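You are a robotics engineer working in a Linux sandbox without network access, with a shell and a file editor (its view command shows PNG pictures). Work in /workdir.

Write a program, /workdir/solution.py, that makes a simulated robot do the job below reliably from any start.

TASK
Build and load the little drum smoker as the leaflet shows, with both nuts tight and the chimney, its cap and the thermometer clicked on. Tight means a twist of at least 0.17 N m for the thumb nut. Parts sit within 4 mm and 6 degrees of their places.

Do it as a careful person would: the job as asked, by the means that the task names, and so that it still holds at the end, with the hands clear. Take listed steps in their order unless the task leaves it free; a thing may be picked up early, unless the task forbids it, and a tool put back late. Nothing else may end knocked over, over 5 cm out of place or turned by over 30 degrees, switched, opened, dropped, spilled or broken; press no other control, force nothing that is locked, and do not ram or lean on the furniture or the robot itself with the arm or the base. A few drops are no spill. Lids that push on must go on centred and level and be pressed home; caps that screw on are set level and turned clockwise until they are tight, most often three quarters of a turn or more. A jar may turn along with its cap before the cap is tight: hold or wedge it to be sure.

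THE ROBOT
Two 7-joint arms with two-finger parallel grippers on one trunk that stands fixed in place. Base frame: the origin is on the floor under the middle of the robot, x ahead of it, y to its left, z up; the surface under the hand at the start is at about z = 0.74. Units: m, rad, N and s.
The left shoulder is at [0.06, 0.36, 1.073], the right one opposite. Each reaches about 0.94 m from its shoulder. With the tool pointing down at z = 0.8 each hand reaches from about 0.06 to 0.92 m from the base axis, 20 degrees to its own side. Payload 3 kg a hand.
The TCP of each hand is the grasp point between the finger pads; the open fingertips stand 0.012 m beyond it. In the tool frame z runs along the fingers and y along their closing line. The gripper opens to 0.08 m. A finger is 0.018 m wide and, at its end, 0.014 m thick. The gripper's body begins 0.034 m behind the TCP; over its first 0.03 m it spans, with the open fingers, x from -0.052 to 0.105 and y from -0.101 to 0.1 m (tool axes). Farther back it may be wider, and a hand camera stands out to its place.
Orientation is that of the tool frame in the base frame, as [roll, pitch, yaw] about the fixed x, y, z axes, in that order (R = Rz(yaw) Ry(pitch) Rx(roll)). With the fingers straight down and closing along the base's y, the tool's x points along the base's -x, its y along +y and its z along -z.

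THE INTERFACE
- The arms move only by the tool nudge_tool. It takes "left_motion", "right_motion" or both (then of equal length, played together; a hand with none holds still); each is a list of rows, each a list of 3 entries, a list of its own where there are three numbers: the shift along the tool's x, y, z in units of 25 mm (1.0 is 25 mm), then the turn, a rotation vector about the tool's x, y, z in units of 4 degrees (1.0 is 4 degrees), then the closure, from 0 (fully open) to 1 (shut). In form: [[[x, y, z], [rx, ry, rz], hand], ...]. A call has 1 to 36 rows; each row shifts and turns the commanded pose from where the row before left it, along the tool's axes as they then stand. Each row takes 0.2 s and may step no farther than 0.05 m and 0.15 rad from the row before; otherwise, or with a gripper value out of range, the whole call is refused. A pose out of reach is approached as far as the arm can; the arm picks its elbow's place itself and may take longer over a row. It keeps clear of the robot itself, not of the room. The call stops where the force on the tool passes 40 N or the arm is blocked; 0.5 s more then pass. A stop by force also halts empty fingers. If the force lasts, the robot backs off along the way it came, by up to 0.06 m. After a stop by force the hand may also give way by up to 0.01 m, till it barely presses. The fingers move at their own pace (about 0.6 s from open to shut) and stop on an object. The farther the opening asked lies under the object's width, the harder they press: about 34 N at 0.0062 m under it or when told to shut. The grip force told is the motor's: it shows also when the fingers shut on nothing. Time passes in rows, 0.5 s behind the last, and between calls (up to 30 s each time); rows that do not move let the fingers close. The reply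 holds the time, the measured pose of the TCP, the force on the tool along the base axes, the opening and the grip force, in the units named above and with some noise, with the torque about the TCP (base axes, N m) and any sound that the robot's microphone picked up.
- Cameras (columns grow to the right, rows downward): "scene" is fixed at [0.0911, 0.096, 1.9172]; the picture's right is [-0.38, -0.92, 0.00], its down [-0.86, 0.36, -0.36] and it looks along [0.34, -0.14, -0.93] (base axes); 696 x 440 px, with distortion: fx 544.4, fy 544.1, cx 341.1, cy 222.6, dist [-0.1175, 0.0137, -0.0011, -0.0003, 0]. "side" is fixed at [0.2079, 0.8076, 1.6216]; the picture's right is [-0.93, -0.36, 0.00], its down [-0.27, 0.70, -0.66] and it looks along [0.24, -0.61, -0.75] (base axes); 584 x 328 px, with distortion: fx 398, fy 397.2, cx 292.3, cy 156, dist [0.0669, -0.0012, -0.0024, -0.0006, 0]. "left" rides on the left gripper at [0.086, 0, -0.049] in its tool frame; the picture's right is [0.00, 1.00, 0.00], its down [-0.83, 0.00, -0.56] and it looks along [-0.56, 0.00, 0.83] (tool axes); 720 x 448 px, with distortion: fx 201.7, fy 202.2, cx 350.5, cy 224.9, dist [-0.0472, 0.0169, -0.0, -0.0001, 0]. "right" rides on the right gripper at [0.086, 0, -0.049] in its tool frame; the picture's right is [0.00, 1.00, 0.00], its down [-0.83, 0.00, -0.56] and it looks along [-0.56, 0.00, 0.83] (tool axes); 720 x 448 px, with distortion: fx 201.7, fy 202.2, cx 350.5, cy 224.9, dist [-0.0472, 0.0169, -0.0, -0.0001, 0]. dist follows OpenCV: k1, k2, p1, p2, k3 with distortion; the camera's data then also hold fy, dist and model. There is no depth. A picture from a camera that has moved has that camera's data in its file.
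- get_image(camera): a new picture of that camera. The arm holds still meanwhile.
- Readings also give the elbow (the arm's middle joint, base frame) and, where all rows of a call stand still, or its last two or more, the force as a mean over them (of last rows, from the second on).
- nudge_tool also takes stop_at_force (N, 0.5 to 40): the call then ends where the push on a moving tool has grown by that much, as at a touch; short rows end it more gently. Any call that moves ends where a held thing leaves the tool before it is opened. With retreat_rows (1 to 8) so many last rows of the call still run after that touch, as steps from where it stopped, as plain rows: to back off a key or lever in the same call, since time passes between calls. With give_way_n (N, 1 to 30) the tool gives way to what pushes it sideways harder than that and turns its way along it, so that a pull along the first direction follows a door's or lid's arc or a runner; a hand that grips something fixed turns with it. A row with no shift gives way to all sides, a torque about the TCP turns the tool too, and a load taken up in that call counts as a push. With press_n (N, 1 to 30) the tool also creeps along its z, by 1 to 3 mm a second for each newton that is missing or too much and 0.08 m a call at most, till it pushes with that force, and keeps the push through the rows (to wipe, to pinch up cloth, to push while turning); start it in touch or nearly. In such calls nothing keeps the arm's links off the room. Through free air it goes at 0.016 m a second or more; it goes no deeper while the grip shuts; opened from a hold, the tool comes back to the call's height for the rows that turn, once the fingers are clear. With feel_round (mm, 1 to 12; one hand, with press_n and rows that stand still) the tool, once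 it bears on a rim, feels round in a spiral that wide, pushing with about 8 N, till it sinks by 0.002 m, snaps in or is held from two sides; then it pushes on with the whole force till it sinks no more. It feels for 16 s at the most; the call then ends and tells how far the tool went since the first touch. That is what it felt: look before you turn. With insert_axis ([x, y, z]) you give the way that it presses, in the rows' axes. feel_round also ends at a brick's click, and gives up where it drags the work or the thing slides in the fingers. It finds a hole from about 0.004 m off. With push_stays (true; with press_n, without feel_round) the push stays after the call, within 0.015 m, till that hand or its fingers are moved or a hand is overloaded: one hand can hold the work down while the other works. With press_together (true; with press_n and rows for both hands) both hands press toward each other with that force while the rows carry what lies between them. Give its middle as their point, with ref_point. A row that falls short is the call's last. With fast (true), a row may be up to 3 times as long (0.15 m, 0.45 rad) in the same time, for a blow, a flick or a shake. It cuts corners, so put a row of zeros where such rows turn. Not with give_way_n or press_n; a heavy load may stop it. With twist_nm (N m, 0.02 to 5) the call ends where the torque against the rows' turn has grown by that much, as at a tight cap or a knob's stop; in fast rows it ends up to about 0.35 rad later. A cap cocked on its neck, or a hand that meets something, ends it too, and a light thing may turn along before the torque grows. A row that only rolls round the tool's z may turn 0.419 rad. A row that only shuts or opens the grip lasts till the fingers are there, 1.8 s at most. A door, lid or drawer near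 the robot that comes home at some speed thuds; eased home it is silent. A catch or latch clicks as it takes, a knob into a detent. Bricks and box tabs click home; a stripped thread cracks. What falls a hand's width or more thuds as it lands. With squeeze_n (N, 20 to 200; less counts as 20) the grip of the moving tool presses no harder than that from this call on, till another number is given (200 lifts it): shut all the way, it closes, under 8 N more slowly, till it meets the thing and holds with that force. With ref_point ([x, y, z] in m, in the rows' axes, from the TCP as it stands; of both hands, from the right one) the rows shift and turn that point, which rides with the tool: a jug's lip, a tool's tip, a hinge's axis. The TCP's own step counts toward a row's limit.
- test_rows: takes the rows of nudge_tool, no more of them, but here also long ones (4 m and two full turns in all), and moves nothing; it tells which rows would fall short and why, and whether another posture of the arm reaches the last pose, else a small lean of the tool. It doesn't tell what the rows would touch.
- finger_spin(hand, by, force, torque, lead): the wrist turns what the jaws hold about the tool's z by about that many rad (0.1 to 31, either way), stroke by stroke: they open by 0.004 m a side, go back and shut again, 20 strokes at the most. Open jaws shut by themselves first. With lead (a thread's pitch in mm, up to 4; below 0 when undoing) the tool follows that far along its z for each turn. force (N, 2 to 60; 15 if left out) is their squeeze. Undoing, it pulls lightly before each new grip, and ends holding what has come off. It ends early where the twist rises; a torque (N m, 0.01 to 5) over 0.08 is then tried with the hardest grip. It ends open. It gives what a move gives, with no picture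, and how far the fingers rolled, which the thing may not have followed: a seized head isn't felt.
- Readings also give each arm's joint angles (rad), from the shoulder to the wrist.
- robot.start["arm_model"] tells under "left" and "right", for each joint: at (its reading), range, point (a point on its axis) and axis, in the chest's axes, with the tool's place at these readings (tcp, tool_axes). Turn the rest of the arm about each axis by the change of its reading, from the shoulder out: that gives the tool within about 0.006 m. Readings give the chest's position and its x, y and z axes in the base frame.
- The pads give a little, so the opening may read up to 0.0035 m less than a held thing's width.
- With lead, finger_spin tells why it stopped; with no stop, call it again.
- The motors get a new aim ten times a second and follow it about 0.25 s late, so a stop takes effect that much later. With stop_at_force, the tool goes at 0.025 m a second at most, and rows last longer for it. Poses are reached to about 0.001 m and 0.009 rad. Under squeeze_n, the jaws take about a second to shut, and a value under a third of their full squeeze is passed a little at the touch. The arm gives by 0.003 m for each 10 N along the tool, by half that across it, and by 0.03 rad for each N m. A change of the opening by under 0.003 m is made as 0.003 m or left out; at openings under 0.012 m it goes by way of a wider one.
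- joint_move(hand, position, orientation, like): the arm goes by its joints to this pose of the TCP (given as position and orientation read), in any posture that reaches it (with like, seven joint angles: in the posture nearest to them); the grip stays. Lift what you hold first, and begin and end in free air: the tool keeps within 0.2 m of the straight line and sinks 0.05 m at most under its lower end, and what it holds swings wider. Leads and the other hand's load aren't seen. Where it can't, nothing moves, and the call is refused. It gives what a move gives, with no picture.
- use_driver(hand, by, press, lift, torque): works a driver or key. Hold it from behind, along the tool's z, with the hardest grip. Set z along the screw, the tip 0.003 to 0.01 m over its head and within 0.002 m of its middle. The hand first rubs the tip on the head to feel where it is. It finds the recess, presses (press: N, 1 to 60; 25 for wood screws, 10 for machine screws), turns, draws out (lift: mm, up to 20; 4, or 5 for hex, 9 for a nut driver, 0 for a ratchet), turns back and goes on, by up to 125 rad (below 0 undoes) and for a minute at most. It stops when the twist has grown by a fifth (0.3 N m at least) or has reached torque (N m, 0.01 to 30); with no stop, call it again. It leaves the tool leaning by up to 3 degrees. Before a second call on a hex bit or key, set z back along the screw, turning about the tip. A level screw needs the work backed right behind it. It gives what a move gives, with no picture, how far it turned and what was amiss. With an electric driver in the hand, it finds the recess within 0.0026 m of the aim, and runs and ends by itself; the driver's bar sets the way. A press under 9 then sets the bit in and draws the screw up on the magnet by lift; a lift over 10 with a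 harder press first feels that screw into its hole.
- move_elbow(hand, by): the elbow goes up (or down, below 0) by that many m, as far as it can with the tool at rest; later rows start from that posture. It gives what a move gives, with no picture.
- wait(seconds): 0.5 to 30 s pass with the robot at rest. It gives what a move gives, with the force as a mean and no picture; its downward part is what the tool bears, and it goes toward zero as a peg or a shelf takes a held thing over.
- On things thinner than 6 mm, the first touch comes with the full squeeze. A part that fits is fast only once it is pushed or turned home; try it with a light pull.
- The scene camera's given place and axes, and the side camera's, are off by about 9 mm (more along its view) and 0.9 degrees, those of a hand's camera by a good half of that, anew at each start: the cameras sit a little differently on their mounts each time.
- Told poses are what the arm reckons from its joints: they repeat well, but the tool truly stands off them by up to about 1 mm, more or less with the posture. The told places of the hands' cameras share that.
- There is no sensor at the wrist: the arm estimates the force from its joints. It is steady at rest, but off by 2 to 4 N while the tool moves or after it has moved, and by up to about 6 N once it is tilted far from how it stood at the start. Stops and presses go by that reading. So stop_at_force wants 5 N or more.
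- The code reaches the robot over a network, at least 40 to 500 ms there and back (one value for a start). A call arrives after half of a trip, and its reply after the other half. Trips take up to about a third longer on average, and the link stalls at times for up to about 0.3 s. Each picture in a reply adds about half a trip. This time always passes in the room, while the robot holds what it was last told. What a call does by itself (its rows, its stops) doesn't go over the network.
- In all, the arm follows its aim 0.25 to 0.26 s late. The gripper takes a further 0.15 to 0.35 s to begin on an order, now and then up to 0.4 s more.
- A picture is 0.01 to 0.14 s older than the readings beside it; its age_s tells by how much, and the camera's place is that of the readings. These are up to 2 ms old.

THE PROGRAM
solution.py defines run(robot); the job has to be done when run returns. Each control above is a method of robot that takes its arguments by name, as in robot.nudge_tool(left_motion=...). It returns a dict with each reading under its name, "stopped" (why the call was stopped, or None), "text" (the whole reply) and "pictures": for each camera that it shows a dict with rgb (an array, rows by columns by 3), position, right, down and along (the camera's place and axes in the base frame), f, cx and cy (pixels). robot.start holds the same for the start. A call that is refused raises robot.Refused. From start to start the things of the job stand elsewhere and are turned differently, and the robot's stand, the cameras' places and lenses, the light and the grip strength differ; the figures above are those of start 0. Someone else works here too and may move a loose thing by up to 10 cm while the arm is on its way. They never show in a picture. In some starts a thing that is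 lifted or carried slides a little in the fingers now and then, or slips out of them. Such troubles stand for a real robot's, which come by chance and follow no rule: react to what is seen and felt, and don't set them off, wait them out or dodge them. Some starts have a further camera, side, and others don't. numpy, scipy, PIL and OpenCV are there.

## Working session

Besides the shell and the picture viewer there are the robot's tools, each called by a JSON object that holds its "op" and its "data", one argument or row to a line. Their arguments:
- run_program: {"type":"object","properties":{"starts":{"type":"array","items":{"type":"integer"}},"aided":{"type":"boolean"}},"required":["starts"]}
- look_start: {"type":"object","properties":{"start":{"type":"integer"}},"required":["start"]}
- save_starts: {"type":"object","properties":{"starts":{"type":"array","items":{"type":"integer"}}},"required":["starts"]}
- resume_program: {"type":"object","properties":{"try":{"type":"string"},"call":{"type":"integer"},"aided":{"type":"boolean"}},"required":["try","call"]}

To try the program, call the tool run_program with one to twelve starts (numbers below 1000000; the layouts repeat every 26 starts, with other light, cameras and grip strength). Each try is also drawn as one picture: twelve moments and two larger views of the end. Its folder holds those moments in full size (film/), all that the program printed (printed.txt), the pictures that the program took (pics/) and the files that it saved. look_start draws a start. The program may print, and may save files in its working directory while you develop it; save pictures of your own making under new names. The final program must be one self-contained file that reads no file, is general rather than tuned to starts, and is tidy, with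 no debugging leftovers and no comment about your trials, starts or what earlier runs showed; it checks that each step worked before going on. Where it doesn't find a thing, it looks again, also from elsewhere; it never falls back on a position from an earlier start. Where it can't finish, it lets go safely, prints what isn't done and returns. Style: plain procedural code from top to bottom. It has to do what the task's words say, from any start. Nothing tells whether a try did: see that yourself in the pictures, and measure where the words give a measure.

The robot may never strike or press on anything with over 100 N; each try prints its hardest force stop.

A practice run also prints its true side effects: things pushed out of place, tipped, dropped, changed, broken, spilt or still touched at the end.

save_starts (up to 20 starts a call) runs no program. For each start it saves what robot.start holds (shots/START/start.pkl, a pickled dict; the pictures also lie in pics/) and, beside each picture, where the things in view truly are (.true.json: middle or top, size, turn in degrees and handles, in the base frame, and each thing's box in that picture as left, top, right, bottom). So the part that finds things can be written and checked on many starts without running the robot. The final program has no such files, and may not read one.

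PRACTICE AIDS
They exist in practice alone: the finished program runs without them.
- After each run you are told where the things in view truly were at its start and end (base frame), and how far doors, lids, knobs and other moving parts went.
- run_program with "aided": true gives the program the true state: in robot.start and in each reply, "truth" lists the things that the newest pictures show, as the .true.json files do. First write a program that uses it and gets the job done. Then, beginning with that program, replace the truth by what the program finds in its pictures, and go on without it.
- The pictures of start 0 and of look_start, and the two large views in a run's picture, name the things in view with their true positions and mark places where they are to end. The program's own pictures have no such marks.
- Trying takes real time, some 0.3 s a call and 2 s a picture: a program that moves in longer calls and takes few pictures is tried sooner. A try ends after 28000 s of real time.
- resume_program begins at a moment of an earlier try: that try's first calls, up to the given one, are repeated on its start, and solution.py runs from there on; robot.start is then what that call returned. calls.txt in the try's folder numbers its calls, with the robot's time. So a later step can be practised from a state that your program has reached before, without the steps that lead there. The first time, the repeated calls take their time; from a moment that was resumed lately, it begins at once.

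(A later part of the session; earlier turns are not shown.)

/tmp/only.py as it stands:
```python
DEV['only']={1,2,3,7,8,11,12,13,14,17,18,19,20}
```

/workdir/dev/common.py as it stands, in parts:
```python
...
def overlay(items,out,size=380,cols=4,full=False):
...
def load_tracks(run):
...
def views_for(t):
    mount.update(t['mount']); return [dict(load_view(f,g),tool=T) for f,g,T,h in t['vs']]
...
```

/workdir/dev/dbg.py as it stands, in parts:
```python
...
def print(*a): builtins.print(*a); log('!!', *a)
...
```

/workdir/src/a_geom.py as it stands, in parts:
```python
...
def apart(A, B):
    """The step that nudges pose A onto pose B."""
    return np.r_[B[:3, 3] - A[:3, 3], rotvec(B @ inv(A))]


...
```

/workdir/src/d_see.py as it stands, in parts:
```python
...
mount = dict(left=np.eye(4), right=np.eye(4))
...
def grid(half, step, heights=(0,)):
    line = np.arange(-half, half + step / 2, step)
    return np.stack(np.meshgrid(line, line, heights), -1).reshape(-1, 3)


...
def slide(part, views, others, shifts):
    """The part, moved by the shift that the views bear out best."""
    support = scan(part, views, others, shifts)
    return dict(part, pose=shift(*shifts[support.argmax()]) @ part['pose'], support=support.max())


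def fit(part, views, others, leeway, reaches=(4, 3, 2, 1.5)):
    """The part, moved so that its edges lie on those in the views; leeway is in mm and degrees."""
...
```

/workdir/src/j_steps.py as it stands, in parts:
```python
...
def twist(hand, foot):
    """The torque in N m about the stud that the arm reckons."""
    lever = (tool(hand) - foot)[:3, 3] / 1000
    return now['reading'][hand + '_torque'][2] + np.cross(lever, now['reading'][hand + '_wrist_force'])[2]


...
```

```bash
cd /workdir; for r in 018 019 020 021; do echo "== $r"; grep -E ">>" runs/$r*/log.txt | cut -c1-400; done; sed -n '/^def run/,$p' runs/020*/solution.py | tail -22;  sed -n '/^def run/,$p' runs/019*/solution.py | tail -22; grep -v pic runs/020*/log.txt | tail -30 | cut -c1-170
```

```text
== 018
>> width 32 th 0.1 rows 16 stopped True at 15.4 [-0.13, 0.2, -0.01] [-0.1, 0.18, 0.0] [1.0, 1.5, 0.4]
>> width 32 th 0.15 rows 16 stopped True at 16.2 [-0.13, 0.19, 0.01] [-0.29, 0.01, 0.08] [-0.3, 2.6, 0.4]
>> width 32 th 0.2 rows 16 stopped False at -24.9 [-0.14, 0.11, 0.0] [-0.37, 0.27, 0.07] [2.0, 2.9, 0.6]
>> width 32 th 0.25 rows 16 stopped False at -24.9 [-0.1, 0.2, 0.05] [-0.18, 0.06, -0.01] [0.3, 1.2, 1.2]
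>> width 0 th 0.15 rows 16 stopped True at 23.9 [-0.19, 0.2, 0.11] [-0.17, 0.26, -0.06] [3.2, -0.3, 2.3]
>> width 0 th 0.2 rows 16 stopped True at 21.0 [-0.09, 0.03, 0.01] [-0.24, 0.04, -0.21] [0.0, 3.0, 0.8]
>> width 0 th 0.25 rows 16 stopped True at -3.8 [-0.26, -0.01, 0.14] [-0.21, 0.19, -0.07] [2.0, 3.5, 0.7]
>> width 0 th 0.3 rows 16 stopped True at -19.6 [-0.09, 0.05, 0.05] [-0.12, 0.25, -0.1] [2.9, 1.7, -0.6]
>> width 0 th 0.35 rows 16 stopped True at -20.4 [-0.07, -0.05, 0.07] [-0.1, 0.03, 0.14] [0.4, 0.9, 0.2]
>> width 0 th 0.4 rows 16 stopped True at -19.7 [-0.07, 0.26, -0.05] [-0.28, 0.13, -0.04] [2.1, 1.7, 0.2]
>> width 0 th 0.5 rows 16 stopped False at -24.3 [-0.23, 0.19, 0.05] [-0.09, -0.05, 0.38] [-0.7, 0.9, 5.5]
>> [(array([618., 174., 837.]), 144.0)] [(array([612.,  58., 882.]), -92.0)]
>> width 0 th 0.3 rows 16 stopped True at -0.8 [-0.17, 0.12, 0.04] [-0.09, 0.11, -0.13] [1.0, 2.9, 1.3]
>> width 0 th 0.4 rows 16 stopped False at -24.7 [-0.18, 0.22, 0.18] [-0.14, -0.03, 0.33] [2.2, 0.8, 0.0]
>> width 0 th 0.5 rows 16 stopped False at -24.8 [-0.25, 0.05, 0.03] [-0.08, 0.05, 0.26] [0.0, 0.8, 0.3]
>> width 0 th 0.6 rows 16 stopped False at -24.6 [-0.17, 0.02, 0.01] [-0.03, -0.03, 0.27] [-0.6, 1.2, -0.5]
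>> [(array([617., 174., 837.]), 142.0)] [(array([612.,  58., 882.]), -92.0)]
>> clock: 849.8
== 019
>> open [0.05, 0.12, 0.15, 0.02, -0.05, 0.01, 0.05, 0.03] mean 0.047 sd 0.060 0.0 [(array([618., 174., 837.]), 146.0)] [(array([613.,  58., 882.]), -92.0)]
>> fast [0.4, 0.17, 0.45, 0.21, 0.34, 0.33, 0.22, 0.13] mean 0.282 sd 0.108 33.8 [(array([618., 174., 837.]), 144.0)] [(array([612.,  58., 882.]), -92.0)]
>> slow [0.2, 0.32, 0.31, 0.14, 0.23, 0.3, 0.28, 0.34] mean 0.264 sd 0.066 34.5 [(array([617., 174., 837.]), 141.0)] [(array([612.,  59., 882.]), -92.0)]
>> fast17 [0.14, 0.38, 0.3, 0.17, 0.27, 0.21, 0.04, 0.32] mean 0.229 sd 0.105 33.3 [(array([617., 175., 837.]), 140.0)] [(array([611.,  59., 882.]), -92.0)]
>> deep [0.35, 0.34, 0.29, 0.33, 0.27, 0.39, 0.3, 0.33] mean 0.325 sd 0.034 34.5 [(array([619., 175., 837.]), 138.0)] [(array([611.,  59., 882.]), -93.0)]
>> centred [0.23, 0.18, 0.22, 0.26, 0.17, 0.25, 0.32, 0.3] mean 0.240 sd 0.050 34.0 [(array([618., 175., 837.]), 137.0)] [(array([611.,  60., 882.]), -93.0)]
>> weak [0.16, 0.17, 0.21, 0.22, 0.1, 0.17, 0.21, 0.23] mean 0.184 sd 0.041 19.5 [(array([618., 176., 837.]), 137.0)] [(array([611.,  60., 882.]), -93.0)]
>> open [0.05, 0.12, 0.08, -0.06, 0.16, 0.09, 0.15, 0.04] mean 0.079 sd 0.067 0.1 [(array([618., 176., 837.]), 137.0)] [(array([611.,  60., 882.]), -93.0)]
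== 020
>> open [0.12, 0.11, 0.07, 0.14, 0.12, 0.08, 0.14, 0.11, 0.14, 0.11, 0.16, 0.02] mean 0.109 sd 0.037 [0.6 1.3 0.7] 31.9 [(array([618., 174., 837.]), 146.0)] [(array([613.,  58., 882.]), -92.0)]
>> deep [0.3, 0.34, 0.23, 0.23, 0.27, 0.3, 0.31, 0.21, 0.31, 0.32, 0.33, 0.3] mean 0.288 sd 0.040 [2.4 1.2 0.9] 23.8 [(array([618., 175., 837.]), 143.0)] [(array([612.,  59., 882.]), -92.0)]
>> deeper [0.22, 0.19, 0.29, 0.19, 0.29, 0.32, 0.21, 0.28, 0.29, 0.28, 0.39, 0.33] mean 0.272 sd 0.058 [0.3 2.2 1. ] 24.0 [(array([618., 175., 837.]), 141.0)] [(array([612.,  60., 882.]), -92.0)]
>> deep4 [0.27, 0.49, 0.24, 0.34, 0.5, 0.35, 0.22, 0.26, 0.23, 0.3, 0.28, 0.4] mean 0.324 sd 0.092 [0.8 1.2 1.4] 23.8 [(array([618., 176., 837.]), 138.0)] [(array([611.,  60., 882.]), -93.0)]
>> mid [0.23, 0.18, 0.22, 0.28, 0.13, 0.28, 0.29, 0.33, 0.34, 0.28, 0.31, 0.24] mean 0.259 sd 0.061 [1.3 1.2 0.8] 23.8 [(array([618., 176., 837.]), 137.0)] [(array([611.,  60., 882.]), -93.0)]
>> off8 [0.26, 0.37, 0.31, 0.24, 0.38, 0.23, 0.31, 0.21, 0.29, 0.18, 0.38, 0.32] mean 0.290 sd 0.064 [-0.9  1.9  1.3] 23.8 [(array([618., 177., 837.]), 136.0)] [(array([611.,  61., 882.]), -93.0)]
>> shallow [0.2, 0.14, 0.18, 0.34, 0.23, 0.29, 0.26, 0.34, 0.35, 0.22, -0.01, 0.28] mean 0.236 sd 0.096 [1.1 2.  1.4] 23.8 [(array([618., 177., 837.]), 135.0)] [(array([610.,  61., 882.]), -93.0)]
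>> deep [0.34, 0.31, 0.37, 0.32, 0.35, 0.3, 0.21, 0.3, 0.38, 0.27, 0.2, 0.23] mean 0.298 sd 0.059 [-0.7  1.8  1.6] 23.8 [(array([619., 177., 837.]), 134.0)] [(array([610.,  62., 882.]), -94.0)]
>> open [0.06, 0.18, 0.11, 0.09, 0.09, 0.07, 0.12, 0.04, 0.08, 0.05, 0.21, 0.13] mean 0.102 sd 0.050 [1.4 1.5 0.2] 31.9 [(array([619., 177., 837.]), 134.0)] [(array([610.,  62., 882.]), -94.0)]
== 021
>> run 34.1 175:0.18 114:0.01 54:0.14 -6:0.08
>> weak 20.1 -26:0.06 -47:-0.03 -66:0.06 -86:0.11 261:0.07 260:0.19 259:0.11 258:0.13 258:0.13 257:0.23 257:0.08 257:0.20 256:0.14 256:0.15 256:0.09 255:0.18
>> weak2 19.9 255:0.17 255:0.06 254:0.16 254:0.22 253:0.14 253:0.16
>> full 33.9 250:0.20 249:0.16 249:0.20 248:0.17 248:0.16 247:0.31 247:0.04 246:0.23 246:0.29 245:0.37
>> undo 33.8 246:-0.07 246:-0.08 247:-0.05 247:-0.16 248:0.04 249:-0.09 249:0.01 250:0.01
def run(robot):
    begin(robot, '/workdir/runs/017_start0/state_stopped.pkl')
    base = world[0]; S = base['pose']; hand = 'left'
    A = S @ shift(-119, 1, 73)
    for name, G, width, n in (('open', (-6, 22, 12.5), 32, 6), ('deep', (-6, 22, 12.5), 0, 6), ('deeper', (-7, 19, 11), 0, 6), ('deep4', (-4, 22.5, 14), 0, 6),
                              ('mid', (-6, 24, 13), 0, 6), ('off8', (-8.5, 22, 11), 0, 6), ('shallow', (-6, 26.5, 14.5), 0, 6), ('deep', (-6, 22, 12.5), 0, 6), ('open', (-6, 22, 12.5), 32, 6)):
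        sw = 10
        G = pointing((G[0], 0, G[1]), 0, G[2]); ms = []; fs = []
        for k in range(12):
            motion, last = [], tool(hand)
            for w, yaws in (32, [-sw]), (32, np.linspace(-sw, sw, 7)[1:]), (width, [sw]), (width, np.linspace(sw, -sw, n + 1)[1:]):
                opening[hand] = w; poses = [A @ spin(yaw) @ G for yaw in yaws]
                if k == 0 and not motion: set_opening(hand, 32); move(hand, poses[0], step=3); last = tool(hand)
                motion += rows(hand, poses, last); last = poses[-1]
            r = call('nudge_tool', left_motion=motion)
            M = np.array(r['left_torque']) + np.cross(tool(hand)[:3, 3] - A[:3, 3], r['left_wrist_force']) / 1000
            ms.append(M[2]); fs.append(r['left_wrist_force'])
        look(hand); log('>>', name, np.round(ms, 2).tolist(), 'mean %.3f sd %.3f' % (np.mean(ms), np.std(ms)), np.mean(fs, 0), gap(hand), tr('nut'), tr('drum'))
def run(robot):
    begin(robot, '/workdir/runs/017_start0/state_stopped.pkl')
    base = world[0]; S = base['pose']; hand = 'left'
    A = S @ shift(-119, 1, 73)
    for name, G, width, n in (('open', (-6, 26.5, 14.5), 32, 8), ('fast', (-6, 26.5, 14.5), 0, 6), ('slow', (-6, 26.5, 14.5), 0, 20), ('fast17', (-6, 26.5, 14.5), 17.5, 6),
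                              ('deep', (-6, 22, 12.5), 0, 8), ('centred', (-2, 26.5, 15), 0, 8), ('weak', (-6, 26.5, 14.5), 21, 8), ('open', (-6, 26.5, 14.5), 32, 8)):
        sw = 20 if name not in ('deep', 'centred') else 10
        G = pointing((G[0], 0, G[1]), 0, G[2]); ms = []
        for k in range(8):
            motion, last = [], tool(hand)
            for w, yaws in (32, [-sw]), (32, np.linspace(-sw, sw, 7)[1:]), (width, [sw]), (width, np.linspace(sw, -sw, n + 1)[1:]):
                opening[hand] = w; poses = [A @ spin(yaw) @ G for yaw in yaws]
                if k == 0 and not motion: set_opening(hand, 32); move(hand, poses[0], step=3); last = tool(hand)
                motion += rows(hand, poses, last); last = poses[-1]
            r = call('nudge_tool', left_motion=motion)
            M = np.array(r['left_torque']) + np.cross(tool(hand)[:3, 3] - A[:3, 3], r['left_wrist_force']) / 1000
            ms.append(M[2])
        look(hand); log('>>', name, np.round(ms, 2).tolist(), 'mean %.3f sd %.3f' % (np.mean(ms), np.std(ms)), r['left_finger_force'], tr('nut'), tr('drum'))
341 t1092 l nudge 1  [-125.1    2.    99.5] y-100 l14.4 F [2.2 2.6 0.4] Mz0.10 gap 31.8/0  
342 t1093 l nudge 2  [-125.4    2.8   95.3] y-100 l12.5 F [ 1.8  2.4 -0.1] Mz-0.01 gap 31.8/0  
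343 t1097 l nudge 14  [-125.     1.5   96. ] y-100 l12.5 F [2.4 1.5 1.6] Mz0.35 gap 23.7/34  
344 t1102 l nudge 14  [-125.1    1.8   95.6] y-100 l12.6 F [-3.4  3.3  5.1] Mz0.29 gap 23.7/34  
345 t1106 l nudge 14  [-124.5    1.9   94.4] y-100 l12.5 F [-0.4 -0.8  1.5] Mz0.37 gap 23.8/34  
346 t1111 l nudge 14  [-125.4    1.9   95.3] y-100 l12.3 F [-2.3  3.6  1.2] Mz0.30 gap 23.7/33  
347 t1116 l nudge 14  [-125.5    2.2   95.4] y-100 l12.6 F [2.  3.6 0.5] Mz0.36 gap 23.7/34  
348 t1121 l nudge 14  [-124.9    1.7   95.4] y-100 l12.6 F [ 0.2  1.3 -0.6] Mz0.30 gap 23.7/34  
349 t1127 l nudge 14  [-125.     1.9   95.3] y-100 l12.2 F [-2.1  2.8  0.9] Mz0.19 gap 23.7/34  
350 t1131 l nudge 14  [-125.     1.9   95.3] y-100 l12.8 F [-2.4  3.7  3.4] Mz0.28 gap 23.7/34  
351 t1136 l nudge 14  [-124.6    2.3   94.3] y-100 l12.5 F [ 1.2 -1.   0.1] Mz0.39 gap 23.8/34  
352 t1141 l nudge 14  [-125.7    1.9   95.7] y-100 l12.2 F [-2.7  1.3  3.8] Mz0.25 gap 23.7/34  
353 t1146 l nudge 14  [-125.1    1.8   95.4] y-100 l12.6 F [-1.3  3.1  1.3] Mz0.19 gap 23.7/34  
354 t1150 l nudge 14  [-123.9    2.1   94.4] y-100 l12.5 F [ 0.5 -0.3  0. ] Mz0.23 gap 23.8/34  
>> deep [0.34, 0.31, 0.37, 0.32, 0.35, 0.3, 0.21, 0.3, 0.38, 0.27, 0.2, 0.23] mean 0.298 sd 0.059 [-0.7  1.8  1.6] 23.8 [(array([619., 177., 837.]), 134.0)] [(array([610.
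356 t1153 l nudge 1  [-125.4    2.5   94.6] y-100 l12.5 F [0.8 2.  0. ] Mz0.02 gap 31.9/0  
357 t1154 l nudge 1  [-124.4    2.    95.4] y-100 l12.5 F [ 1.1  2.2 -0.4] Mz0.06 gap 31.9/0  
358 t1158 l nudge 14  [-124.9    2.    95.3] y-100 l12.5 F [2.4 1.5 2. ] Mz0.07 gap 31.9/0  
359 t1162 l nudge 14  [-125.4    1.6   95. ] y-100 l12.5 F [0.1 1.6 0.3] Mz0.18 gap 31.9/0  
360 t1165 l nudge 14  [-125.     2.5   95.9] y-100 l12.4 F [2.5 1.8 0.3] Mz0.12 gap 31.9/0  
361 t1169 l nudge 14  [-125.     1.8   94.7] y-100 l12.5 F [ 1.5 -0.2  0.1] Mz0.10 gap 31.9/0  
362 t1173 l nudge 14  [-125.4    2.    95.7] y-100 l12.4 F [0.8 1.9 0.3] Mz0.09 gap 31.9/0  
363 t1176 l nudge 14  [-125.     2.3   95.4] y-100 l12.9 F [ 1.3  1.9 -0.3] Mz0.08 gap 31.9/0  
364 t1180 l nudge 14  [-124.6    1.8   95. ] y-100 l12.5 F [ 2.   1.9 -0.4] Mz0.13 gap 31.9/0  
365 t1184 l nudge 14  [-125.5    1.9   95.4] y-100 l12.5 F [ 2.3  2.  -0.5] Mz0.05 gap 31.9/0  
366 t1188 l nudge 14  [-124.6    1.8   95. ] y-100 l12.4 F [1.  0.8 0.5] Mz0.08 gap 31.9/0  
367 t1192 l nudge 14  [-125.1    2.1   95.4] y-100 l12.4 F [ 1.2  2.4 -0.3] Mz0.05 gap 31.9/0  
368 t1195 l nudge 14  [-124.9    2.2   94.8] y-100 l12.5 F [-0.1  0.4  0.5] Mz0.21 gap 31.9/0  
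369 t1199 l nudge 14  [-125.3    2.1   95.4] y-100 l12.5 F [1.6 1.5 0.5] Mz0.14 gap 31.9/0  
>> open [0.06, 0.18, 0.11, 0.09, 0.09, 0.07, 0.12, 0.04, 0.08, 0.05, 0.21, 0.13] mean 0.102 sd 0.050 [1.4 1.5 0.2] 31.9 [(array([619., 177., 837.]), 134.0)] [(array([610.
```

```bash
cd /workdir
cat > dev/y4.py <<'E'
exec(open('/workdir/dev/common.py').read())
items=[]
for run in '035','034','027':
  n=0
  for t in load_tracks(run):
    if t['who']=='confirm' and t['part']['kind']=='hanger' and len(t['vs'])==1 and n<2:
        v=views_for(t)[0]; v['mount']=mount[v['hand']]; n+=1
        near=[o for o in t['others'] if o['kind'] in('rod',) and o.get('home')]
        drum=[o for o in t['others'] if o['kind']=='drum'][0]
        print(run,apart(t['part']['pose'],t['res']['pose']).round(1),'%.2f'%t['res']['support'], [apart(o['pose'],fit(slide(o,[v],[t['part']],grid(4,1,range(-2,8))),[v],[t['part']],(3,3,5,.3,.3,1))['pose'])[:3].round(1) for o in near+[drum]])
        items+= [(v,[t['part']]+near+[drum],run)]
overlay(items,'v/a.png',520,3)
E
python dev/y4.py
```

```text
035 [-0.5  0.6  3.3 -0.1 -0.8  0.2] 0.64 [array([ 1.6, -0.4,  0.9]), array([-4.4,  0.5,  4.7]), array([ 0.2, -0.5, -0.3])]
035 [ 0.1  1.9  5.3 -0.2 -0.1 -0.1] 0.67 [array([1.2, 1.6, 3. ]), array([-4.3,  1.7,  4.3]), array([ 0. , -0.2,  0.1])]
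034 [-0.1  0.8  6.1 -0.5  0.2 -0. ] 0.77 [array([ 0.6,  2. , -0.6]), array([-0. ,  1.1, -0.9]), array([ 0.3, -0.2,  0.7])]
034 [ 0.8 -1.5  3.3 -0.5  0.3 -0.7] 0.75 [array([ 0.5,  1. , -0.8]), array([ 0.2, -0.2, -1.4]), array([ 0.2, -0.2,  1.1])]
027 [ 1.1 -0.9  1.   0.2  0.   0.4] 0.73 [array([ 1.5, -0.4, -1.2]), array([-0.3, -1. , -1.9]), array([ 0.1, -0.4, -0.2])]
027 [ 0.5 -0.1  0.1 -0.  -0.2 -0. ] 0.64 [array([ 1.6, -1.6, -1.8]), array([ 0.4, -2.6, -2.5]), array([0.2, 0.8, 0.4])]
```

View /workdir/v/a.png

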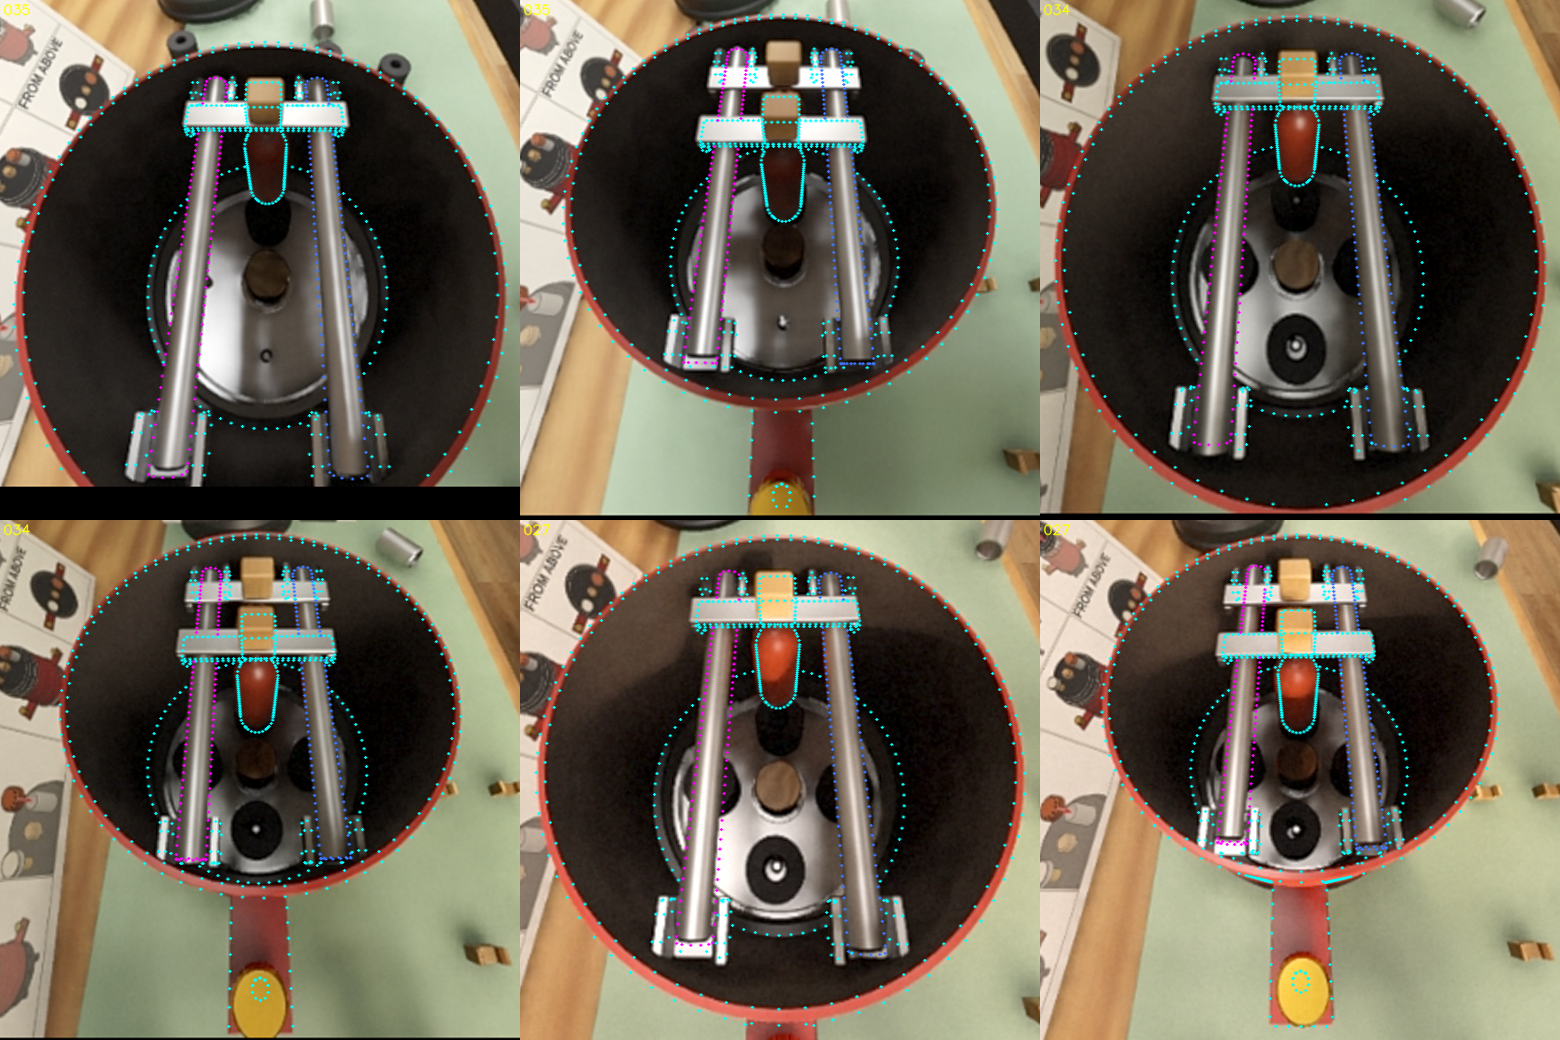

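```bash
cd /workdir; ls; wc -l src/*; cat dev/build.sh; cat dev/only.sh
```

```text
__pycache__
dev
pics
runs
shots
solution.py
src
start0
v
  197 src/a_geom.py
   76 src/b_parts.py
  123 src/c_motion.py
  211 src/d_see.py
   47 src/e_calib.py
  168 src/f_find.py
  276 src/g_plan.py
  153 src/h_handle.py
  104 src/i_survey.py
  249 src/j_steps.py
 1604 total
#!/bin/bash
# build.sh [extra files...]: src/*.py + extras -> solution.py
cd /workdir; cat src/*.py "$@" > solution.py; python -m py_compile solution.py && wc -l solution.py
#!/bin/bash
# only.sh "python expr of steps": debug build that does only these steps
echo "DEV['only']=$1" > /tmp/only.py; /workdir/dev/build.sh dev/dbg.py /tmp/only.py $2
```

```bash
cd /workdir; cat src/a_geom.py src/b_parts.py src/c_motion.py
```

```text
"""Builds and loads the little drum smoker. Lengths are in mm, angles in degrees, poses are 4 x 4 matrices."""
import itertools
import time
from functools import lru_cache

import cv2
import numpy as np
from scipy import ndimage
from scipy.spatial import KDTree
from scipy.spatial.transform import Rotation

X, Y, Z = np.eye(3)


# ---------------------------------------------------------------- poses

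def pose(place=(0, 0, 0), turn=(0, 0, 0)):
    """The pose with this place and this rotation vector."""
    T = np.eye(4)
    T[:3, :3] = Rotation.from_rotvec(np.array(turn, float), degrees=True).as_matrix()
    T[:3, 3] = place
    return T


def shift(x=0.0, y=0.0, z=0.0):
    return pose((x, y, z))


def spin(angle, axis=Z):
    return pose(turn=angle * axis)


def inv(T):
    return np.linalg.inv(T)


def apply(T, points):
    return np.asarray(points, float) @ T[:3, :3].T + T[:3, 3]


def unit(v):
    return v / np.maximum(np.linalg.norm(v, axis=-1, keepdims=True), 1e-9)


def rotvec(T):
    return Rotation.from_matrix(T[:3, :3]).as_rotvec(degrees=True)


def nudged(T, step):
    """T shifted by step[:3] and turned about its own origin by step[3:], both in the outer axes."""
    out = pose(turn=step[3:]) @ T
    out[:3, 3] = T[:3, 3] + step[:3]
    return out


def apart(A, B):
    """The step that nudges pose A onto pose B."""
    return np.r_[B[:3, 3] - A[:3, 3], rotvec(B @ inv(A))]


def heading(v):
    return np.degrees(np.arctan2(v[1], v[0]))


def angle(a, b):
    return np.degrees(np.arccos(np.clip(unit(a) @ unit(b), -1, 1)))


def wrap(a, period=360):
    return (a + period / 2) % period - period / 2


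# ---------------------------------------------------------------- solids

def lathe(profile, x=0.0, y=0.0):
    """A solid of revolution about an upright axis; the profile lists (radius, height)."""
    return dict(profile=np.array(profile, float), at=np.array([x, y, 0.0]))


def post(radius, low, high, x=0.0, y=0.0):
    return lathe([(0, low), (radius, low), (radius, high), (0, high)], x, y)


def tube(inner, outer, low, high, x=0.0, y=0.0):
    return lathe([(inner, low), (outer, low), (outer, high), (inner, high), (inner, low)], x, y)


def box(xs, ys, zs):
    return dict(low=np.min([xs, ys, zs], 1).astype(float), high=np.max([xs, ys, zs], 1).astype(float))


def first_hit(solids, origins, rays, skip=0.8):
    """How far each ray runs, beyond skip, before it meets a solid, and which solid that is."""
    origins = np.broadcast_to(origins, rays.shape)
    rays = np.where(np.abs(rays) < 1e-9, 1e-9, rays)
    runs = []
    for solid in solids:
        if 'low' in solid:
            a, b = (solid['low'] - origins) / rays, (solid['high'] - origins) / rays
            near, far = np.minimum(a, b).max(1), np.maximum(a, b).min(1)
            runs.append(np.where((far > near + 1e-3) & (far > skip), np.maximum(near, skip), np.inf))
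            continue
        (r0, z0), (r1, z1) = solid['profile'][:-1].T, solid['profile'][1:].T
        (px, py, pz), (dx, dy, dz) = (origins - solid['at']).T[..., None], rays.T[..., None]
        flat = z0 == z1
        slope = (r1 - r0) / np.where(flat, 1, z1 - z0)
        radius = r0 + slope * (pz - z0)
        a = dx * dx + dy * dy - (slope * dz) ** 2 + 1e-12
        b = px * dx + py * dy - radius * slope * dz
        root = b * b - a * (px * px + py * py - radius ** 2)
        t = (-b + np.sqrt(np.abs(root)) * np.array([-1, 1])[:, None, None]) / a
        t = np.where(flat, (z0 - pz) / dz, t)
        r, z = np.hypot(px + t * dx, py + t * dy), pz + t * dz
        met = np.where(flat, (r - r0) * (r - r1) < 0, (root > 0) & ((z - z0) * (z - z1) < 0)) & (t > skip)
        runs.append(np.where(met, t, np.inf).min((0, 2)))
    return np.min(runs, 0), np.argmin(runs, 0)


def edges(solids, eye, step):
    """Points on the edges of the solids as seen from eye, their tangents, and which lie on an outline."""
    points, tangents, outline = [], [], []

    def line(a, b, is_outline):
        n = max(1, int(np.linalg.norm(b - a) / step))
        points.append(a + np.outer((np.arange(n) + 0.5) / n, b - a))
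        tangents.append(np.tile(unit(b - a), (n, 1)))
        outline.append(np.full(n, is_outline))

    for solid in solids:
        if 'low' in solid:
            ends = solid['low'], solid['high']
            facing = eye < ends[0], eye > ends[1]
            for k, i, j in (0, 1, 2), (1, 2, 0), (2, 0, 1):
                for m, n in (0, 0), (0, 1), (1, 0), (1, 1):
                    if facing[m][i] or facing[n][j]:
                        a, b = ends[0].copy(), ends[1].copy()
                        a[i] = b[i] = ends[m][i]
                        a[j] = b[j] = ends[n][j]
                        line(a, b, facing[m][i] != facing[n][j])
            continue
        profile, seen_from = solid['profile'], eye - solid['at']
        far, side = np.hypot(*seen_from[:2]) + 1e-9, np.arctan2(seen_from[1], seen_from[0])
        dr, dz = np.diff(profile, axis=0).T
        limit = dz * profile[:-1, 0] + dr * (seen_from[2] - profile[:-1, 1])
        for i, (r, z) in enumerate(profile[:-1]):
            if r > 0:
                n = max(10, int(2 * np.pi * r / step))
                phi = np.arange(n) * 2 * np.pi / n
                here, before = (dz[k] * far * np.cos(phi - side) > limit[k] for k in (i, i - 1))
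                sharp = angle(np.r_[dr[i], dz[i]], np.r_[dr[i - 1], dz[i - 1]]) > 55
                shown = here | before if sharp else here != before
                phi, n = phi[shown], shown.sum()
                points.append(solid['at'] + np.c_[r * np.cos(phi), r * np.sin(phi), np.full(n, z)])
                tangents.append(np.c_[-np.sin(phi), np.cos(phi), np.zeros(n)])
                outline.append((here != before)[shown])
            if dz[i] > step / 2 and abs(limit[i]) < dz[i] * far:
                for phi in side + np.array([-1, 1]) * np.arccos(limit[i] / (dz[i] * far)):
                    out = np.array([np.cos(phi), np.sin(phi), 0])
                    line(*(solid['at'] + out * r + Z * z for r, z in profile[i:i + 2]), True)
    return np.vstack(points), np.vstack(tangents), np.concatenate(outline)


def skin(solid, step):
    """Points all over the surface of a solid, at most step apart."""
    def spread(a, b):
        return np.linspace(a, b, int(np.linalg.norm(b - a) / step) + 2)

    if 'low' in solid:
        points = np.stack(np.meshgrid(*map(spread, solid['low'], solid['high'])), -1).reshape(-1, 3)
        return points[((points == solid['low']) | (points == solid['high'])).any(1)]
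    rings = np.vstack([spread(a, b) for a, b in zip(solid['profile'], solid['profile'][1:])])
    turns = [spread(0, 2 * np.pi * r)[1:] / max(r, 1e-9) for r, _ in rings]
    return solid['at'] + np.vstack([np.c_[r * np.cos(phi), r * np.sin(phi), np.full(len(phi), z)]
                                    for (r, z), phi in zip(rings, turns)])


def distance(solids, points):
    """How near the nearest point comes to the solids."""
    least = np.inf
    for solid in solids:
        if 'low' in solid:
            beyond = np.maximum(solid['low'] - points, points - solid['high'])
            each = np.linalg.norm(np.maximum(beyond, 0), axis=1) + np.minimum(beyond.max(1), 0)
        else:
            x, y, z = (points - solid['at']).T
            side, out = np.diff(solid['profile'], axis=0), np.c_[np.hypot(x, y), z][:, None] - solid['profile'][:-1]
            along = np.clip((out * side).sum(2) / (side * side).sum(1), 0, 1)
            each = np.linalg.norm(out - along[..., None] * side, axis=2)
        least = min(least, each.min(initial=np.inf))
    return least


def model(solids, step=4.0):
    """The solids with points on their surface and a ball around them."""
    cloud = np.vstack([skin(solid, step) for solid in solids])
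    middle = (cloud.min(0) + cloud.max(0)) / 2
    return dict(solids=solids, cloud=cloud, middle=middle, radius=np.linalg.norm(cloud - middle, axis=1).max())


# ---------------------------------------------------------------- the kit
# Most parts have their origin in the middle of their foot. On the smoker, x runs toward the right ear.

def both(make):
    return [make(-1), make(1)]


def ears(start, low):
    return both(lambda s: box((s * start, s * 132), (-15, 15), (low, low + 3)))


def saddle(s, y):
    xs = s * 54, s * 66
    return [box(xs, (y - 7.4, y + 7.4), (94.5, 97))] + both(lambda t: box(xs, (y + t * 7.4, y + t * 9.7), (94.5, 106)))


PEGS = (42, 0), (0, 42), (-42, 0), (0, -42)
MAT_THICKNESS = 12
SHAPES = {
    'base': [lathe([(0, 24), (71.5, 24), (71.5, 67), (80, 67), (80, 70), (69, 70), (69, 28), (0, 28)])]
    + ears(79, 67) + both(lambda s: post(2.8, 70, 87.5, s * 116)),
    'basket': [lathe([(0, 0), (66, 0), (66, 20), (64, 20), (64, 3), (18, 3), (18, 11), (15.5, 11), (15.5, 3), (0, 3)])]
    + [lathe([(0, 3), (3.7, 3), (3.7, 14), (1.2, 21), (0, 21)], *at) for at in PEGS],
    'briquette': [lathe([(6.6, 0), (14.7, 0), (16.3, 1.6), (16.3, 33), (13.9, 34.6), (6.6, 34.6), (6.6, 0)])],
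    'chunk': [lathe([(0, 0), (12.7, 0), (13.9, 1.2), (13.9, 37.2), (12, 38.4), (0, 38.4)])],
    'drum': [tube(72.5, 75, 0, 120)] + ears(74, 0) + both(lambda s: post(4, 2.9, 3.05, s * 116))
    + [solid for s in (-1, 1) for y in (-24, 24) for solid in saddle(s, y)],
    'nut': [lathe([(0, 0), (7.6, 0), (7.6, 8.5), (11.3, 8.5), (12.4, 9.6), (12.4, 21.2), (10, 22.7), (0, 22.7)])],
    'rod': [post(5, -65, 65)],
    'hanger': [lathe([(0, -85), (5, -83.7), (8.7, -80), (10, -74.7), (10, -22.7), (8.7, -17.7), (5, -13.7), (0, -12.4)]),
               box((-5.9, 5.9), (-6.7, 6.7), (1.8, 17.3)), box((-5.7, 5.7), (-32.7, 32.7), (0, 1.8))]
    + both(lambda s: box((-5.7, 5.7), (s * 30, s * 32.7), (-4.5, 0))),
    'lid': [lathe([(0, 0), (79.5, 0), (79.5, 10), (75, 12), (75, 30), (68, 38), (6, 38), (6, 49), (13, 49), (13, 66),
                   (0, 66)]), tube(3, 8, 38, 58, -46), post(12, 38, 48, 45)],
    'thermometer': [lathe([(0, 0), (0.6, 0), (2.4, 3.8), (2.4, 19), (5.1, 19), (5.1, 26), (16.6, 26), (17.8, 27.2),
                           (17.8, 37.2), (16, 38.4), (0, 38.4)])],
    'chimney': [lathe([(13.5, 0), (14.6, 0), (14.6, 46.9), (12.9, 48), (11.8, 48), (11.8, 1.1), (13.5, 0)])],
    'cap': [lathe([(0, 0), (18.1, 0), (18.1, 13.3), (16, 14.7), (13.5, 17), (10, 18.4), (5, 19.5), (0, 20)])],
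    'rack': both(lambda s: box((s * 19.7, s * 28.2), (-94.5, 94.5), (88, 97.5)))
    + both(lambda s: box((-28.2, 28.2), (s * 85, s * 94.5), (0, 88))),
    'rests': both(lambda s: box((s * 46, s * 54), (-10, 10), (0, 16))),
    'block': [box((-14, 14), (-14, 14), (0, 23.5))],
    'mat': [box((-448.5, 448.5), (-176.5, 176.5), (-MAT_THICKNESS, 0))],
    'leaflet': [box((-204, 204), (0, 1), (0, 292))],
}
MODELS = {kind: model(solids, 12 if kind in ('mat', 'leaflet') else 4) for kind, solids in SHAPES.items()}
# Colours are log(red / green), log(blue / green) and log brightness, each less that of the mat.
STEEL, BLACK, WOOD, RED = (0.12, 0.17, 0.25), (0.15, 0.15, -1.05), (0.37, -0.25, 0.05), (0.9, -0.05, -1.0)
COLOURS = dict(basket=STEEL, rod=STEEL, chimney=STEEL, thermometer=STEEL, briquette=BLACK, lid=BLACK,
               drum=RED, hanger=RED, chunk=(0.36, -0.15, -0.85), nut=(0.35, -1.0, -0.5), cap=(0.7, -0.47, -0.2))
PALM = [box((-19, 19), (-101, 101), (-34.4, -100)), box((-28, 36), (-98, 98), (-42, -100)),
        box((-52, 0), (-19, 19), (-42.7, -100))]
WRIST = model([box((86, 100), (-14, 14), (-46.5, -100)), box((72, 105), (-14, 14), (-53, -100)),
               box((36, 110), (-14, 14), (-61, -100)), box((-48, 48), (-48, 48), (-100, -300))], 25)


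@lru_cache(None)
def jaws(width):
    """The gripper, opened to this width, in the tool's axes."""
    steps = (9.5, 14, (12.3, -4)), (12, 20, (-4, -14)), (14, 26, (-14, -24)), (15, 32, (-24, -35))
    return model(PALM + [box((-half, half), (s * width / 2, s * (width / 2 + out)), zs)
                         for half, out, zs in steps for s in (-1, 1)], 15)


def thing(kind, T):
    return dict(MODELS[kind], kind=kind, pose=T)


def centre(part):
    return apply(part['pose'], part['middle'])


def lean(T):
    return angle(T[:3, 2], Z)


# ---------------------------------------------------------------- moving

HANDS = 'left', 'right'
SHOULDER = dict(left=np.array([60, 360, 1073]), right=np.array([60, -360, 1073]))
MID_YAW = dict(left=-45, right=45)
DOWN = spin(180, Y)
CAMERA = pose((86.15, 0, -48.65), -34.2 * Y) @ spin(90)

now = {}
bias = dict(left=np.zeros(6), right=np.zeros(6))
opening = dict(left=80, right=80)
sounds = []


class Trouble(Exception):
    """A step did not go as planned."""


def call(control, **arguments):
    try:
        now['reading'] = reply = getattr(now['robot'], control)(**arguments)
    except now['robot'].Refused as refusal:
        raise Trouble(f'the robot refused: {refusal}')
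    if reply.get('heard'):
        sounds.append(str(reply['heard']))
    return reply


def told_tool(hand):
    T = shift(*np.multiply(now['reading'][hand + '_position'], 1000))
    T[:3, :3] = Rotation.from_euler('xyz', now['reading'][hand + '_orientation']).as_matrix()
    return T


def tool(hand):
    return nudged(told_tool(hand), bias[hand])


def gap(hand):
    return 1000 * now['reading'][hand + '_finger_gap']


def pointing(place, yaw=0.0, pitch=0.0):
    """The tool pointing down. At yaw 0 its camera is on the robot's side; pitch lowers the camera."""
    return pose(place, yaw * Z) @ spin(-pitch, Y) @ DOWN


def raised(T, height):
    return shift(z=height) @ T


def wrist_yaw(hand, T):
    """The yaw of the tool, counted within the range that the last joint has at this place."""
    _, _, z, w = Rotation.from_matrix((T @ DOWN)[:3, :3]).as_quat()
    middle = heading(T[:3, 3] - SHOULDER[hand]) + MID_YAW[hand]
    return middle + wrap(2 * heading((w, z)) - middle)


def way(hand, start, goals, step, turn):
    """The poses on straight lines through the goals, at most step and turn apart."""
    poses = []
    for goal in goals:
        yaw = wrist_yaw(hand, goal) - wrist_yaw(hand, start)
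        yaw = wrap(yaw) if abs(wrap(yaw)) < 25 else yaw
        lean = rotvec(spin(-yaw) @ goal @ inv(start))
        move = goal[:3, 3] - start[:3, 3]
        n = int(max(np.linalg.norm(move) / step, np.hypot(yaw, np.linalg.norm(lean)) / turn) + 1)
        for part in np.arange(1, n + 1) / n:
            T = spin(part * yaw) @ pose(turn=part * lean) @ start
            T[:3, 3] = start[:3, 3] + part * move
            poses.append(T)
        start = goal
    return poses


def rows(hand, poses, start=None):
    steps = [inv(a) @ b for a, b in zip([tool(hand) if start is None else start] + poses, poses)]
    return [[(T[:3, 3] / 25).tolist(), (rotvec(T) / 4).tolist(), 1 - opening[hand] / 80] for T in steps]


def play(hand, poses, **options):
    """Runs the tool through the poses and tells whether something stopped it."""
    motion = rows(hand, poses)
    for first in range(0, len(motion), 36):
        if call('nudge_tool', **{hand + '_motion': motion[first:first + 36]}, **options)['stopped']:
            return True
    return False


def miss(hand, goal):
    step = apart(tool(hand), goal)
    return np.linalg.norm(step[:3]) + np.linalg.norm(step[3:])


def move(hand, *goals, step=45, turn=8, within=6.0, **options):
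    if play(hand, way(hand, tool(hand), goals, step, turn), **options):
        raise Trouble(f'the {hand} hand was stopped on its way')
    for _ in range(2):
        if within < miss(hand, goals[-1]) < 25:
            play(hand, way(hand, tool(hand), goals[-1:], 10, 3))
    if miss(hand, goals[-1]) > max(within, 6):
        raise Trouble(f'the {hand} hand fell short')


def feel(hand, *goals, step=3, force=6):
    """Goes slowly through the goals and tells whether it touched something."""
    return play(hand, way(hand, tool(hand), goals, step, 2), stop_at_force=force)


def press(hand, force, **options):
    """Pushes straight down with this force."""
    play(hand, [tool(hand)] * 5, press_n=force, insert_axis=(-tool(hand)[2, :3]).tolist(), **options)


def reaches(hand, *goals):
    poses = way(hand, tool(hand), goals, 250, 45)
    try:
        reply = now['robot'].test_rows(**{hand + '_motion': rows(hand, poses)})
    except now['robot'].Refused:
        return False
    return not any('fall short' in name for name in reply)
```

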